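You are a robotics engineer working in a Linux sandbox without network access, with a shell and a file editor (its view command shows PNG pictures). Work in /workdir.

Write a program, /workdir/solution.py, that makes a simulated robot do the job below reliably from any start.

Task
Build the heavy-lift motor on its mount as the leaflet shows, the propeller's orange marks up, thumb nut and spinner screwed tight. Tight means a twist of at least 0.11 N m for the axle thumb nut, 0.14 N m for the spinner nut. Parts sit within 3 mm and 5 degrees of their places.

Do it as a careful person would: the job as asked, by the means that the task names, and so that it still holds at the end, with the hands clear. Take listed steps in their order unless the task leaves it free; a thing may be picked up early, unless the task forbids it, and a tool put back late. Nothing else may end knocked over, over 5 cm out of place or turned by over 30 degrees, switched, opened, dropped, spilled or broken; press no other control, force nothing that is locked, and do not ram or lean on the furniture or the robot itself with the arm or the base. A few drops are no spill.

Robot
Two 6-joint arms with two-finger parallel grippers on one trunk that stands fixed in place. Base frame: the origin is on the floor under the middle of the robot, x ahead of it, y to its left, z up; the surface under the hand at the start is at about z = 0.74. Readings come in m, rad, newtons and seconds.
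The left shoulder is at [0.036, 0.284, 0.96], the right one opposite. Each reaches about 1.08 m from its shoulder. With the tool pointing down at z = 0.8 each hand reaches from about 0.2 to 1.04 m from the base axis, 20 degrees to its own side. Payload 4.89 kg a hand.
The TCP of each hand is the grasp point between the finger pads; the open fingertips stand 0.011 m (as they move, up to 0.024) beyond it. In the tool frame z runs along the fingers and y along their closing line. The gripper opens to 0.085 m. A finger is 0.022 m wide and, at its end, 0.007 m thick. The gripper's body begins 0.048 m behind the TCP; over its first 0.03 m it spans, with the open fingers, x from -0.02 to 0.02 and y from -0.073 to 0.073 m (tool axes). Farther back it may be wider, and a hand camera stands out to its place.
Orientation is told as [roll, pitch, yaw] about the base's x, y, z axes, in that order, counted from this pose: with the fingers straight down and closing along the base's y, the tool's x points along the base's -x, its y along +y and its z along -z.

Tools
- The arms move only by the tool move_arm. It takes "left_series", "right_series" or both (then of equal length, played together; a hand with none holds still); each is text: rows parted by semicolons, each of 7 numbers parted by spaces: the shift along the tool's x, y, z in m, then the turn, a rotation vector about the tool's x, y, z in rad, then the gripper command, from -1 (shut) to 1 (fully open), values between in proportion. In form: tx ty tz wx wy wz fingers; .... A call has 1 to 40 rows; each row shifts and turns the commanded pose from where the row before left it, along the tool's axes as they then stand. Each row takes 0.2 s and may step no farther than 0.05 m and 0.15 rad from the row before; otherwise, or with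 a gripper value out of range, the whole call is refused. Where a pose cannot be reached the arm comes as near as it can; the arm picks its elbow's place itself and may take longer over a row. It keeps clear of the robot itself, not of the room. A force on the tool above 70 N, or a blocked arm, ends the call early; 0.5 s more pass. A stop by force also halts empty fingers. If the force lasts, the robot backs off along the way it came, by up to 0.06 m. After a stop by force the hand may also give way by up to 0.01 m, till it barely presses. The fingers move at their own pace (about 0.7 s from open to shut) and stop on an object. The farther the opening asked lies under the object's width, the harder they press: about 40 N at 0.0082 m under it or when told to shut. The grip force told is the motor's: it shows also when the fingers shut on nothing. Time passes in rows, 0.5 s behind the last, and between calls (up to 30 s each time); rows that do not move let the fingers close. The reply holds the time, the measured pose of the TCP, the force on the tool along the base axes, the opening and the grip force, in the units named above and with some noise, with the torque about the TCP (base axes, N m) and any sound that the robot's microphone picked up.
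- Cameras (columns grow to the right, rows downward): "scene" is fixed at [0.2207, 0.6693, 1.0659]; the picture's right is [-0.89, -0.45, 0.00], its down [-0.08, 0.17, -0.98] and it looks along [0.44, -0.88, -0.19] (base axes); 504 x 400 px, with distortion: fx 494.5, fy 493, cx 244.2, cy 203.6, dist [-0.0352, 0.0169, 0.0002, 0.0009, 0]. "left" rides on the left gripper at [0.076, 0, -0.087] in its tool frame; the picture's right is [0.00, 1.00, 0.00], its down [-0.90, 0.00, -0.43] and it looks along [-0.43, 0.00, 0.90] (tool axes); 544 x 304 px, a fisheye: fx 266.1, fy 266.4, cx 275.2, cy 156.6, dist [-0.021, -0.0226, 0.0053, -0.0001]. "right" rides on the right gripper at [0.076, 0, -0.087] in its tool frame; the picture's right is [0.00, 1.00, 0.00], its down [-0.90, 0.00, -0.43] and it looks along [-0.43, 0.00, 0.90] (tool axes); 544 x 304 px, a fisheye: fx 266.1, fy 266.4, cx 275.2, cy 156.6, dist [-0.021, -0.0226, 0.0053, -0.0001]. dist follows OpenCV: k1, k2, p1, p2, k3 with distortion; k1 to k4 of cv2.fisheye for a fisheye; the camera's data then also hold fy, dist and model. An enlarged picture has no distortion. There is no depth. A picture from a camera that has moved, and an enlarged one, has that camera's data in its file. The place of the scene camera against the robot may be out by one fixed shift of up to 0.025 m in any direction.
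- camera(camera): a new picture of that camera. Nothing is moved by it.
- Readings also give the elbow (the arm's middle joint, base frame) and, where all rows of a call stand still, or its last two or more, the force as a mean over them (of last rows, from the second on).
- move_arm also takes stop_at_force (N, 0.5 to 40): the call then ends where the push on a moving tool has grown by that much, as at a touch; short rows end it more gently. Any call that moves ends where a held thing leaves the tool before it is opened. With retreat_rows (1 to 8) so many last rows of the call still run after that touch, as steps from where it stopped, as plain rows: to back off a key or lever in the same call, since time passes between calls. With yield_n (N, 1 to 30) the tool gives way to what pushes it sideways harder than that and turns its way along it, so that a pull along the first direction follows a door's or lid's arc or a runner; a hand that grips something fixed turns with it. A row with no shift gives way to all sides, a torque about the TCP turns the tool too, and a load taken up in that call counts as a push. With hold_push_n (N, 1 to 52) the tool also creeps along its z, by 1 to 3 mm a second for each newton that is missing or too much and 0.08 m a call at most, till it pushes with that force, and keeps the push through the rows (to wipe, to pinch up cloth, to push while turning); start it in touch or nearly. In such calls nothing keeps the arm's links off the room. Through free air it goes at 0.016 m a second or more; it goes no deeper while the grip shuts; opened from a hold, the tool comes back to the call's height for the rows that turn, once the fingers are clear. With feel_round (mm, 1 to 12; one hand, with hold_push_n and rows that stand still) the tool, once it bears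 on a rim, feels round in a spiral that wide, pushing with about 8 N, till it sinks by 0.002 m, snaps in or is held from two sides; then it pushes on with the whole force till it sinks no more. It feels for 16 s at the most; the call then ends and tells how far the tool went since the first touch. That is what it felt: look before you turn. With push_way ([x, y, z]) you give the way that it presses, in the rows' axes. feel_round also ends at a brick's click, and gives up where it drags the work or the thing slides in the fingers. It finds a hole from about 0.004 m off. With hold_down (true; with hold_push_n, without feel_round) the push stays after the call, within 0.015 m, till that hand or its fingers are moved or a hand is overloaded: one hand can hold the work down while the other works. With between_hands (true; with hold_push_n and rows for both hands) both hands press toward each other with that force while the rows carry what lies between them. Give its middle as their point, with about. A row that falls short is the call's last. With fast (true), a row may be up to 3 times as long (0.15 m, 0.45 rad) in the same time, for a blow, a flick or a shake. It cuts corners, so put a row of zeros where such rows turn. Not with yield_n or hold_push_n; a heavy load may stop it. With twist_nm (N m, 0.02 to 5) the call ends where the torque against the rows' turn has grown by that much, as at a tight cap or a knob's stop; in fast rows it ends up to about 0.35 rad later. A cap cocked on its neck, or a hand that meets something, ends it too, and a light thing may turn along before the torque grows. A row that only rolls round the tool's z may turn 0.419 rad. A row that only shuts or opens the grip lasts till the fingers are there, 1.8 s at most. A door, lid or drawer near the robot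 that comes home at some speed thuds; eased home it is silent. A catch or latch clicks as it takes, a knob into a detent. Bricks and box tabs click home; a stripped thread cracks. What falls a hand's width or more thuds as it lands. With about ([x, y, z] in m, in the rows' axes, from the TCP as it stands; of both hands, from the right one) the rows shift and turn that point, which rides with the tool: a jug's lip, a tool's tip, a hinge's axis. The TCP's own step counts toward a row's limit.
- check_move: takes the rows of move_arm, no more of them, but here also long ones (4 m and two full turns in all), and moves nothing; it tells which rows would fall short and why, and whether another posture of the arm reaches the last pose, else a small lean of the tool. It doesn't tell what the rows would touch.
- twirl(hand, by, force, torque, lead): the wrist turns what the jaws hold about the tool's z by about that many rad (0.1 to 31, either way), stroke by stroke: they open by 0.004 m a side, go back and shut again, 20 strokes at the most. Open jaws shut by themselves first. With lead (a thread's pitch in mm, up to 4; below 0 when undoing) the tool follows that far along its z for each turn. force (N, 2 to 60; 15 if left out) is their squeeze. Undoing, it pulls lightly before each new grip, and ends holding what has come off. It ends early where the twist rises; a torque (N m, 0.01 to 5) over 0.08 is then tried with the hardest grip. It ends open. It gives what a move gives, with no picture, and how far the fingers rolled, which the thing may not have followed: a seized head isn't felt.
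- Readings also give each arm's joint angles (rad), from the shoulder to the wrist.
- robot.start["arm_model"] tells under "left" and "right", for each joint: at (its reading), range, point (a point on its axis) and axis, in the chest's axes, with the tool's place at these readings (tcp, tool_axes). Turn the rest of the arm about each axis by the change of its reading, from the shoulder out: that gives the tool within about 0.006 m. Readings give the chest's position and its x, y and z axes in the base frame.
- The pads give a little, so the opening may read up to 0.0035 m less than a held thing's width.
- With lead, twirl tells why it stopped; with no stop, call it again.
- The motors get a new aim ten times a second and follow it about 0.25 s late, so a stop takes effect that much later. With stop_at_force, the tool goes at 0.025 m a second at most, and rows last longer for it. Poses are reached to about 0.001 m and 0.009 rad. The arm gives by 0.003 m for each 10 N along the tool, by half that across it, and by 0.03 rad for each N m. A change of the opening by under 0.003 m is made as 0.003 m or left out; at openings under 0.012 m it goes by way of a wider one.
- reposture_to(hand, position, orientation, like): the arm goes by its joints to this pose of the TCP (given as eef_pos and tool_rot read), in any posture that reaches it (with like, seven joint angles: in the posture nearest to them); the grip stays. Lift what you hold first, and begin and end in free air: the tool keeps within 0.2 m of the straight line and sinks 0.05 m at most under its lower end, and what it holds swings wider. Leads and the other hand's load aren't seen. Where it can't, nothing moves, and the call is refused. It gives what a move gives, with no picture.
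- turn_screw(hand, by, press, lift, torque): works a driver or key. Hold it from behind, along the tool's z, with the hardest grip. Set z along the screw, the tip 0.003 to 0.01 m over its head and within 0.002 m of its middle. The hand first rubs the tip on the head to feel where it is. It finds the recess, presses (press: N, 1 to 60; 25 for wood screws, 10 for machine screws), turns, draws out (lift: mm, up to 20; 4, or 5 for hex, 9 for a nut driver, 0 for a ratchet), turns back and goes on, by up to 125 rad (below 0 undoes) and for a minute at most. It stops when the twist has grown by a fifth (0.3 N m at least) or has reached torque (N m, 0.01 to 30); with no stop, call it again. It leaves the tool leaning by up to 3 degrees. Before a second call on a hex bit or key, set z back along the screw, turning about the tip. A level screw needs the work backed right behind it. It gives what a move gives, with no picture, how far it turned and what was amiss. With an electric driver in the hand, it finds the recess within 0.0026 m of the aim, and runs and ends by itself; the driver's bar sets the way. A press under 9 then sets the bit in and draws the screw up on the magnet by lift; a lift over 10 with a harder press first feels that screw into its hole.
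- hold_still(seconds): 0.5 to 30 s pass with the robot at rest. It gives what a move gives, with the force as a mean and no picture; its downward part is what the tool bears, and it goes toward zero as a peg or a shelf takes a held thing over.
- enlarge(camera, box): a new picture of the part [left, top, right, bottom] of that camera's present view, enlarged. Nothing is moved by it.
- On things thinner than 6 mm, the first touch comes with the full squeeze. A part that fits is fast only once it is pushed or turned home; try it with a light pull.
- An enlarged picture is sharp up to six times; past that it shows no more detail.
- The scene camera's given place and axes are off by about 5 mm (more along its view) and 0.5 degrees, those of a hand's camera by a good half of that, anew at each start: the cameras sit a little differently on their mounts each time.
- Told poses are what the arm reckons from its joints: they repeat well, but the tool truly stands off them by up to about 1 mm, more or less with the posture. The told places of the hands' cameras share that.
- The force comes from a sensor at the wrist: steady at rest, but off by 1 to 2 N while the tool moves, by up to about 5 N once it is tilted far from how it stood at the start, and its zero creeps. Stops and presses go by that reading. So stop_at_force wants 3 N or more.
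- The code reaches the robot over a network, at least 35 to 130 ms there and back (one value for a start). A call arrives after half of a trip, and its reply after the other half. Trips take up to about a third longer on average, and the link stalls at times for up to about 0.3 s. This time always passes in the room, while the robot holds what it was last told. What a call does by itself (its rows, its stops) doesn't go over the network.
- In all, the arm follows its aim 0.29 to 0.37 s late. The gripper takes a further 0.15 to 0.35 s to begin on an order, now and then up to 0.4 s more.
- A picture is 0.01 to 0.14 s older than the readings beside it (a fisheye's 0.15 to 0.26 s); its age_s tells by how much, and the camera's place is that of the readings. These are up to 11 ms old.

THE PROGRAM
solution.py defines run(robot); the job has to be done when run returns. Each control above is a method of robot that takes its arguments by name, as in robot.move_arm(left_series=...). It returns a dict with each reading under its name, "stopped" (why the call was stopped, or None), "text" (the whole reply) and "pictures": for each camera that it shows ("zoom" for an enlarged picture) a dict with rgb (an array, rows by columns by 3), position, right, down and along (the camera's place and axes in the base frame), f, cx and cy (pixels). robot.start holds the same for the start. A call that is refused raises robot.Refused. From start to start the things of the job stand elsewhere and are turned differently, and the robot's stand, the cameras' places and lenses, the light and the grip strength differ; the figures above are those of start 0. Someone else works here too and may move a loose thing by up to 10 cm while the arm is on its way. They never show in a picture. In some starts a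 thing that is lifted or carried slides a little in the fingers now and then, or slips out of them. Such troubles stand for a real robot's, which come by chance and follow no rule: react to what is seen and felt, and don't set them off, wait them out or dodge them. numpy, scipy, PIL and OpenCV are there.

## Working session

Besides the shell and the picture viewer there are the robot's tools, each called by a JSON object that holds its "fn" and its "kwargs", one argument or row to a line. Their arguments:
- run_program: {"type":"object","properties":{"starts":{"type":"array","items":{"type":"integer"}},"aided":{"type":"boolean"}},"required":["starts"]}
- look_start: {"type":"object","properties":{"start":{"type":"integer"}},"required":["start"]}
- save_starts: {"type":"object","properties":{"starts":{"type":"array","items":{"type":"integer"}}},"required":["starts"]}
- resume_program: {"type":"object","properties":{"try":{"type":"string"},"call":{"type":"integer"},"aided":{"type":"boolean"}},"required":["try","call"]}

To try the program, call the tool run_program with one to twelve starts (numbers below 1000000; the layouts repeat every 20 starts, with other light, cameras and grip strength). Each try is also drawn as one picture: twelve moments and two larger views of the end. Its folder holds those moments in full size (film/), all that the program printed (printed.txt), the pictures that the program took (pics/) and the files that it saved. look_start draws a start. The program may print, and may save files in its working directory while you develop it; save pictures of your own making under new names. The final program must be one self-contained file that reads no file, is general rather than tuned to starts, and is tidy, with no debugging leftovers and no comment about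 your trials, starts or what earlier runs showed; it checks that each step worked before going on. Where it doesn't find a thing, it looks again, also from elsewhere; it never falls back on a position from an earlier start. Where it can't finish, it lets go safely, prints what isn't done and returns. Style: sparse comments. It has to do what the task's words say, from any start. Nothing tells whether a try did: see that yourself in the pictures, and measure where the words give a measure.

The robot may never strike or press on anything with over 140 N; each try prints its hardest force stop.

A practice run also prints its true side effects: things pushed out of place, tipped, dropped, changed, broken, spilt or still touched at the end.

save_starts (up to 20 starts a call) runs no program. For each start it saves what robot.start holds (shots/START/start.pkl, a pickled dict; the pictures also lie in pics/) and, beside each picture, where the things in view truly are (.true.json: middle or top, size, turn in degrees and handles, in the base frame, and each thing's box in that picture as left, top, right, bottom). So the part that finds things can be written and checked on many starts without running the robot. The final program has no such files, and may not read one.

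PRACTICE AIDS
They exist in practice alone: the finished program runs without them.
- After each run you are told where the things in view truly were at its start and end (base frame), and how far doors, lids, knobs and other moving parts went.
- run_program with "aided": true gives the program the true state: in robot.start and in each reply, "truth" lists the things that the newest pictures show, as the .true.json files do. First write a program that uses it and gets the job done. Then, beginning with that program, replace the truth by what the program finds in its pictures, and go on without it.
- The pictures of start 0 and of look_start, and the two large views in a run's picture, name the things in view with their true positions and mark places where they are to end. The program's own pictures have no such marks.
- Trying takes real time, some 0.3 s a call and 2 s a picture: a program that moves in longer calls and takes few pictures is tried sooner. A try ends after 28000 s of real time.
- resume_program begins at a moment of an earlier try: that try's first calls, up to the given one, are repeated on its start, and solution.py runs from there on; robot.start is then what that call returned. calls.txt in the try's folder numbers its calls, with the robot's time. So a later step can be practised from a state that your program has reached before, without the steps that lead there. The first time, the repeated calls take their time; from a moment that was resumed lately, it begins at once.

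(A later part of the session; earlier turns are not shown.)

{"fn": "run_program", "kwargs": {
  "starts": [110,111,112,113,114,115,116,117,118,119]
}}

```text
start 110: the program ran to its end; ended at 878 s after 330 calls; force stops 0; side effects: none; picture: runs/037_start110/film.png
truly, at the start (base frame, m): wound stator middle [0.433, 0.18, 0.747], turned -157.0 degrees; ball bearing middle [0.76, 0.22, 0.744], turned -82.0 degrees; bearing spacer middle [0.524, -0.097, 0.745], turned -170.0 degrees; ball bearing middle [0.545, 0.293, 0.744], turned 73.0 degrees; rotor bell middle [0.733, -0.144, 0.769], turned -7.0 degrees; two-blade propeller middle [0.741, -0.334, 0.744], turned -111.0 degrees; axle thumb nut middle [0.624, 0.081, 0.753], turned 91.0 degrees; spinner nut middle [0.571, -0.161, 0.758], turned -120.0 degrees; leaflet middle [0.92, -0.028, 0.873], turned -91.0 degrees
truly, at the end (base frame, m): wound stator middle [0.625, -0.03, 0.8], turned -157.0 degrees; rotor bell middle [0.625, -0.03, 0.822], turned -12.0 degrees; two-blade propeller middle [0.625, -0.03, 0.841], turned -90.0 degrees; axle thumb nut middle [0.625, -0.03, 0.851], turned 85.0 degrees; spinner nut middle [0.625, -0.03, 0.863], turned -122.0 degrees
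Trying again, as a move of the left hand ended early: stopped in row 7 (left hand): the held thing left the tool
The motor is built.

start 111: the program ran to its end; ended at 881 s after 343 calls; force stops 0; side effects: none; picture: runs/037_start111/film.png
truly, at the start (base frame, m): wound stator middle [0.619, 0.235, 0.747], turned -101.0 degrees; ball bearing middle [0.528, 0.14, 0.744], turned 9.0 degrees; bearing spacer middle [0.695, -0.005, 0.745], turned -29.0 degrees; ball bearing middle [0.749, 0.062, 0.744], turned -16.0 degrees; rotor bell middle [0.559, -0.078, 0.769], turned -18.0 degrees; two-blade propeller middle [0.674, -0.174, 0.744], turned 78.0 degrees; axle thumb nut middle [0.577, 0.138, 0.753], turned -105.0 degrees; spinner nut middle [0.54, 0.068, 0.758], turned 121.0 degrees
truly, at the end (base frame, m): wound stator middle [0.625, 0.02, 0.8], turned -101.0 degrees; rotor bell middle [0.625, 0.02, 0.822], turned -13.0 degrees; two-blade propeller middle [0.625, 0.02, 0.841], turned 91.0 degrees; spinner nut middle [0.625, 0.02, 0.864], turned 110.0 degrees
Trying again, as a move of the left hand ended early: stopped in row 5 (left hand): the held thing left the tool
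Trying again, as the upper bearing has slid in the fingers
The motor is built.

start 112: the program ran to its end; ended at 789 s after 300 calls; force stops 0; side effects: none; picture: runs/037_start112/film.png
truly, at the start (base frame, m): wound stator middle [0.627, -0.236, 0.747], turned -90.0 degrees; ball bearing middle [0.579, 0.101, 0.744], turned -32.0 degrees; bearing spacer middle [0.682, 0.014, 0.745], turned 14.0 degrees; ball bearing middle [0.666, 0.185, 0.744], turned 92.0 degrees; rotor bell middle [0.689, 0.085, 0.769], turned -170.0 degrees; two-blade propeller middle [0.637, -0.404, 0.744], turned -29.0 degrees; axle thumb nut middle [0.754, 0.071, 0.753], turned 100.0 degrees; spinner nut middle [0.74, -0.268, 0.758], turned 82.0 degrees
truly, at the end (base frame, m): wound stator middle [0.625, -0.08, 0.8], turned -90.0 degrees; rotor bell middle [0.625, -0.08, 0.822], turned -177.0 degrees; two-blade propeller middle [0.625, -0.08, 0.841], turned -89.0 degrees; axle thumb nut middle [0.625, -0.08, 0.851], turned 87.0 degrees; spinner nut middle [0.625, -0.08, 0.864], turned 78.0 degrees
The motor is built.

start 113: the program ran to its end; ended at 835 s after 318 calls; force stops 0; side effects: none; picture: runs/037_start113/film.png
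truly, at the start (base frame, m): wound stator middle [0.543, -0.022, 0.747], turned 35.0 degrees; ball bearing middle [0.706, 0.087, 0.744], turned -160.0 degrees; bearing spacer middle [0.473, 0.031, 0.745], turned 3.0 degrees; ball bearing middle [0.632, 0.102, 0.744], turned 33.0 degrees; rotor bell middle [0.46, -0.199, 0.769], turned -101.0 degrees; two-blade propeller middle [0.657, -0.252, 0.744], turned -147.0 degrees; axle thumb nut middle [0.668, 0.163, 0.753], turned -170.0 degrees; spinner nut middle [0.783, -0.435, 0.758], turned -63.0 degrees
truly, at the end (base frame, m): wound stator middle [0.625, -0.13, 0.8], turned 35.0 degrees; rotor bell middle [0.625, -0.13, 0.822], turned -101.0 degrees; two-blade propeller middle [0.625, -0.13, 0.841], turned 90.0 degrees; axle thumb nut middle [0.625, -0.13, 0.851], turned -178.0 degrees; spinner nut middle [0.625, -0.13, 0.864], turned -60.0 degrees
Trying again, as the propeller has slid in the fingers
The motor is built.

start 114: the program ran to its end; ended at 800 s after 302 calls; force stops 0; side effects: none; picture: runs/037_start114/film.png
truly, at the start (base frame, m): wound stator middle [0.659, -0.176, 0.747], turned -89.0 degrees; ball bearing middle [0.602, -0.005, 0.744], turned -127.0 degrees; bearing spacer middle [0.7, -0.005, 0.745], turned 85.0 degrees; ball bearing middle [0.659, 0.184, 0.744], turned -22.0 degrees; rotor bell middle [0.508, -0.257, 0.769], turned 14.0 degrees; two-blade propeller middle [0.678, -0.457, 0.744], turned 129.0 degrees; axle thumb nut middle [0.764, -0.037, 0.753], turned 66.0 degrees; spinner nut middle [0.753, -0.245, 0.758], turned -87.0 degrees
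truly, at the end (base frame, m): wound stator middle [0.675, -0.08, 0.8], turned -169.0 degrees; ball bearing middle [0.675, -0.08, 0.83], turned -122.0 degrees; bearing spacer middle [0.675, -0.08, 0.821], turned -7.0 degrees; ball bearing middle [0.675, -0.08, 0.812], turned -24.0 degrees; rotor bell middle [0.675, -0.08, 0.822], turned 5.0 degrees; two-blade propeller middle [0.675, -0.08, 0.841], turned 90.0 degrees; axle thumb nut middle [0.675, -0.08, 0.851], turned 54.0 degrees; spinner nut middle [0.675, -0.08, 0.864], turned -92.0 degrees
The motor is built.

start 115: the program ran to its end; ended at 766 s after 299 calls; force stops 0; side effects: none; picture: runs/037_start115/film.png
truly, at the start (base frame, m): wound stator middle [0.499, 0.179, 0.747], turned 178.0 degrees; ball bearing middle [0.59, 0.284, 0.744], turned 83.0 degrees; bearing spacer middle [0.663, 0.157, 0.745], turned 70.0 degrees; ball bearing middle [0.512, 0.079, 0.744], turned -41.0 degrees; rotor bell middle [0.659, -0.141, 0.769], turned 29.0 degrees; two-blade propeller middle [0.731, 0.131, 0.744], turned -86.0 degrees; axle thumb nut middle [0.577, 0.16, 0.753], turned 108.0 degrees; spinner nut middle [0.536, -0.035, 0.758], turned 152.0 degrees; leaflet middle [0.926, 0.092, 0.873], turned -88.0 degrees
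truly, at the end (base frame, m): wound stator middle [0.625, 0.07, 0.8], turned 178.0 degrees; rotor bell middle [0.625, 0.07, 0.822], turned 29.0 degrees; two-blade propeller middle [0.625, 0.07, 0.841], turned -91.0 degrees; axle thumb nut middle [0.625, 0.07, 0.851], turned 159.0 degrees; spinner nut middle [0.625, 0.07, 0.864], turned 155.0 degrees
The motor is built.

start 116: the program ran to its end; ended at 970 s after 371 calls; force stops 0; side effects: none; picture: runs/037_start116/film.png
truly, at the start (base frame, m): wound stator middle [0.6, 0.28, 0.747], turned 156.0 degrees; ball bearing middle [0.746, 0.092, 0.744], turned -133.0 degrees; bearing spacer middle [0.736, 0.169, 0.745], turned -5.0 degrees; ball bearing middle [0.841, -0.144, 0.744], turned -108.0 degrees; rotor bell middle [0.654, -0.263, 0.769], turned -167.0 degrees; two-blade propeller middle [0.731, -0.079, 0.744], turned -98.0 degrees; axle thumb nut middle [0.776, 0.27, 0.753], turned 9.0 degrees; spinner nut middle [0.548, 0.02, 0.758], turned 5.0 degrees
truly, at the end (base frame, m): wound stator middle [0.675, 0.02, 0.8], turned 155.0 degrees; rotor bell middle [0.675, 0.02, 0.822], turned -168.0 degrees; two-blade propeller middle [0.676, 0.021, 0.841], turned -88.0 degrees; spinner nut middle [0.675, 0.02, 0.864], turned 9.0 degrees
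Trying again, as a move of the right hand ended early: stopped in row 7 (right hand): the held thing left the tool
The motor is built.

start 117: the program ran to its end; ended at 904 s after 372 calls; force stops 0; side effects: none; picture: runs/037_start117/film.png
truly, at the start (base frame, m): wound stator middle [0.828, -0.186, 0.747], turned 20.0 degrees; ball bearing middle [0.821, 0.199, 0.744], turned -56.0 degrees; bearing spacer middle [0.711, 0.055, 0.745], turned 45.0 degrees; ball bearing middle [0.571, -0.064, 0.744], turned -49.0 degrees; rotor bell middle [0.745, -0.283, 0.769], turned 85.0 degrees; two-blade propeller middle [0.724, -0.466, 0.744], turned 163.0 degrees; axle thumb nut middle [0.667, 0.07, 0.753], turned 37.0 degrees; spinner nut middle [0.697, -0.172, 0.758], turned -145.0 degrees
truly, at the end (base frame, m): wound stator middle [0.725, -0.08, 0.8], turned 20.0 degrees; rotor bell middle [0.725, -0.08, 0.822], turned 83.0 degrees; two-blade propeller middle [0.726, -0.08, 0.841], turned 90.0 degrees; axle thumb nut middle [0.725, -0.08, 0.851], turned 30.0 degrees; spinner nut middle [0.725, -0.08, 0.864], turned 137.0 degrees
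Trying again, as the spacer has slid in the fingers
Trying again, as a move of the right hand ended early: stopped in row 7 (right hand): the held thing left the tool
The motor is built.

start 118: the program ran to its end; ended at 801 s after 301 calls; force stops 0; side effects: none; picture: runs/037_start118/film.png
truly, at the start (base frame, m): wound stator middle [0.582, -0.004, 0.747], turned 102.0 degrees; ball bearing middle [0.436, 0.118, 0.744], turned -48.0 degrees; bearing spacer middle [0.828, -0.07, 0.745], turned -33.0 degrees; ball bearing middle [0.706, 0.235, 0.744], turned 8.0 degrees; rotor bell middle [0.624, -0.179, 0.769], turned -5.0 degrees; two-blade propeller middle [0.569, -0.466, 0.744], turned 1.0 degrees; axle thumb nut middle [0.692, -0.235, 0.753], turned 139.0 degrees; spinner nut middle [0.798, -0.156, 0.758], turned 168.0 degrees
truly, at the end (base frame, m): wound stator middle [0.675, -0.08, 0.8], turned 102.0 degrees; ball bearing middle [0.675, -0.08, 0.83], turned -50.0 degrees; rotor bell middle [0.675, -0.08, 0.822], turned -30.0 degrees; two-blade propeller middle [0.674, -0.08, 0.841], turned 90.0 degrees; axle thumb nut middle [0.675, -0.08, 0.851], turned 123.0 degrees; spinner nut middle [0.675, -0.08, 0.864], turned 126.0 degrees
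The motor is built.

start 119: the program ran to its end; ended at 769 s after 284 calls; force stops 0; side effects: none; picture: runs/037_start119/film.png
truly, at the start (base frame, m): wound stator middle [0.725, 0.179, 0.747], turned 155.0 degrees; ball bearing middle [0.683, 0.348, 0.744], turned 169.0 degrees; bearing spacer middle [0.513, 0.142, 0.745], turned 92.0 degrees; ball bearing middle [0.469, 0.217, 0.744], turned 166.0 degrees; rotor bell middle [0.511, -0.055, 0.769], turned 54.0 degrees; two-blade propeller middle [0.687, -0.356, 0.744], turned 57.0 degrees; axle thumb nut middle [0.699, 0.259, 0.753], turned 16.0 degrees; spinner nut middle [0.617, 0.111, 0.758], turned -59.0 degrees
truly, at the end (base frame, m): wound stator middle [0.675, 0.02, 0.8], turned 155.0 degrees; rotor bell middle [0.675, 0.02, 0.822], turned 54.0 degrees; two-blade propeller middle [0.675, 0.02, 0.841], turned 90.0 degrees; spinner nut middle [0.675, 0.02, 0.863], turned -50.0 degrees
The motor is built.
```

```bash
cd /workdir; python3 dev/steps.py 037; cmp solution.py runs/037_start119/solution.py && echo same; grep -n "open(\|truth\|pickle" solution.py
```

```text
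[11, 12, 10, 11, 10, 10, 11, 12, 10, 10]
same
```

View /workdir/dev/out.png

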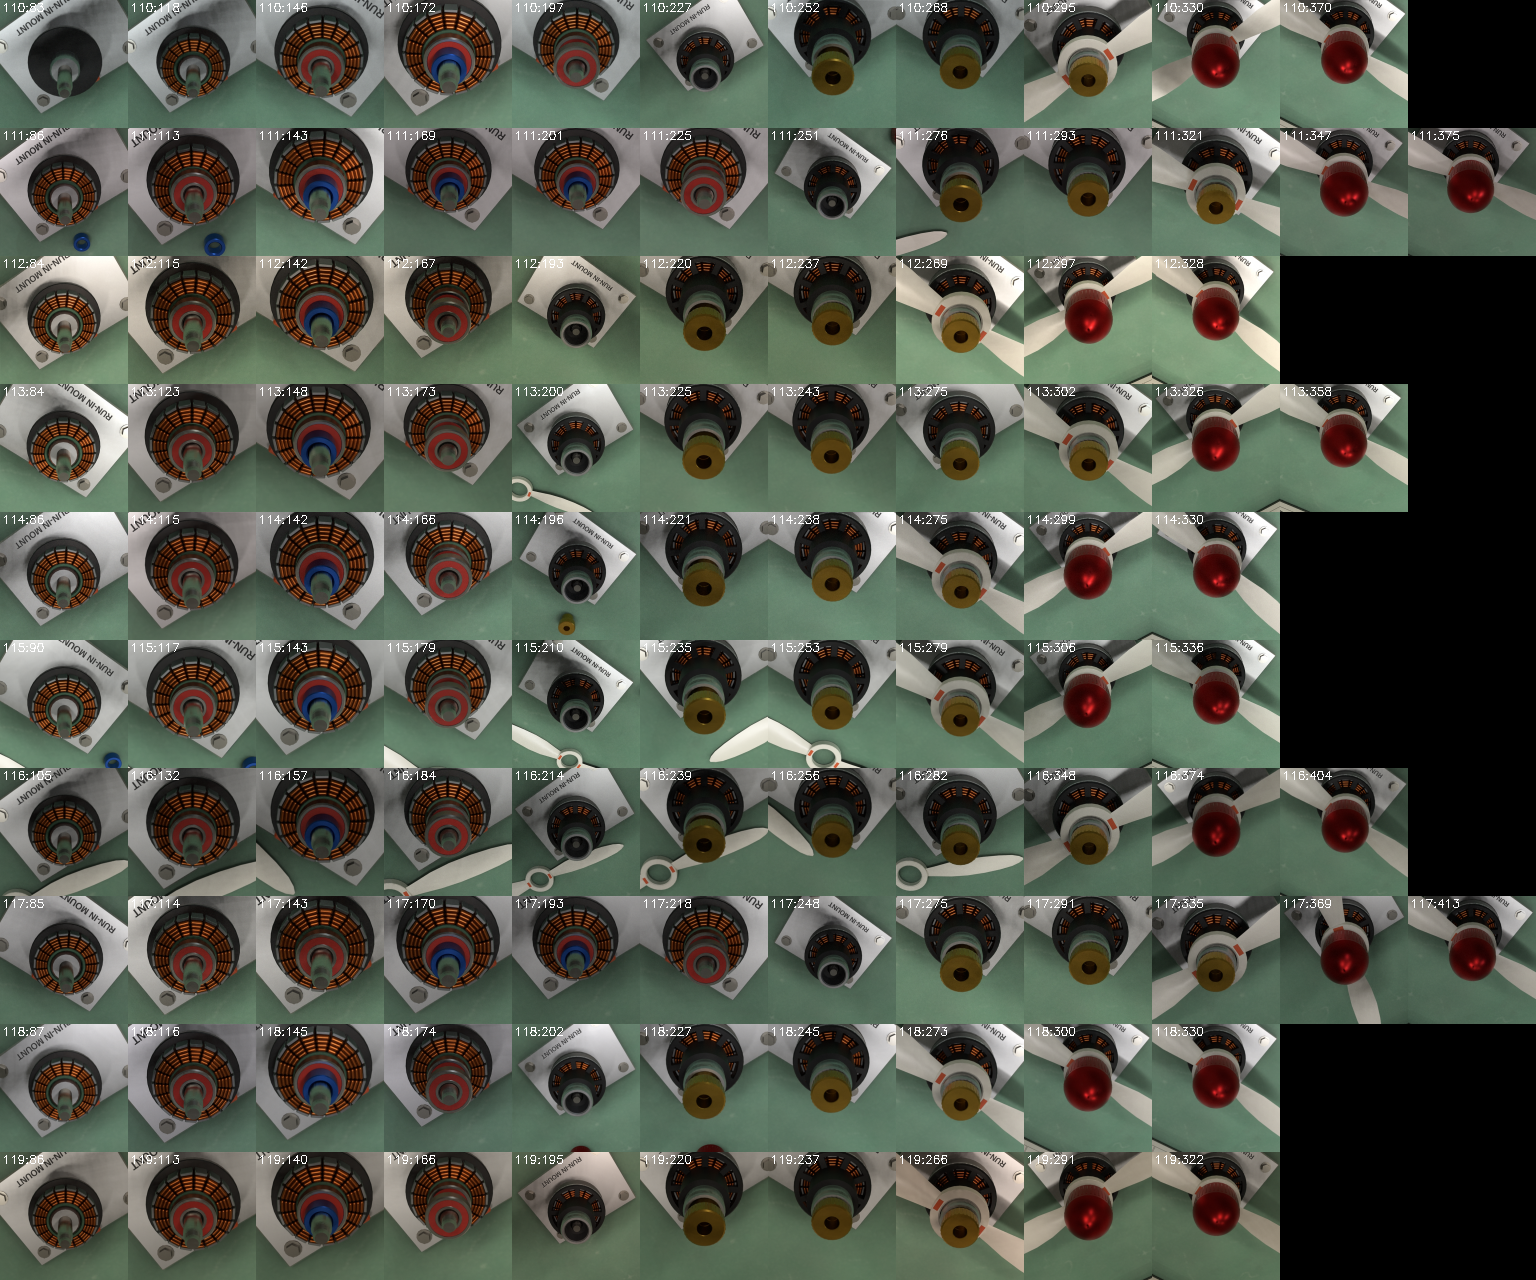

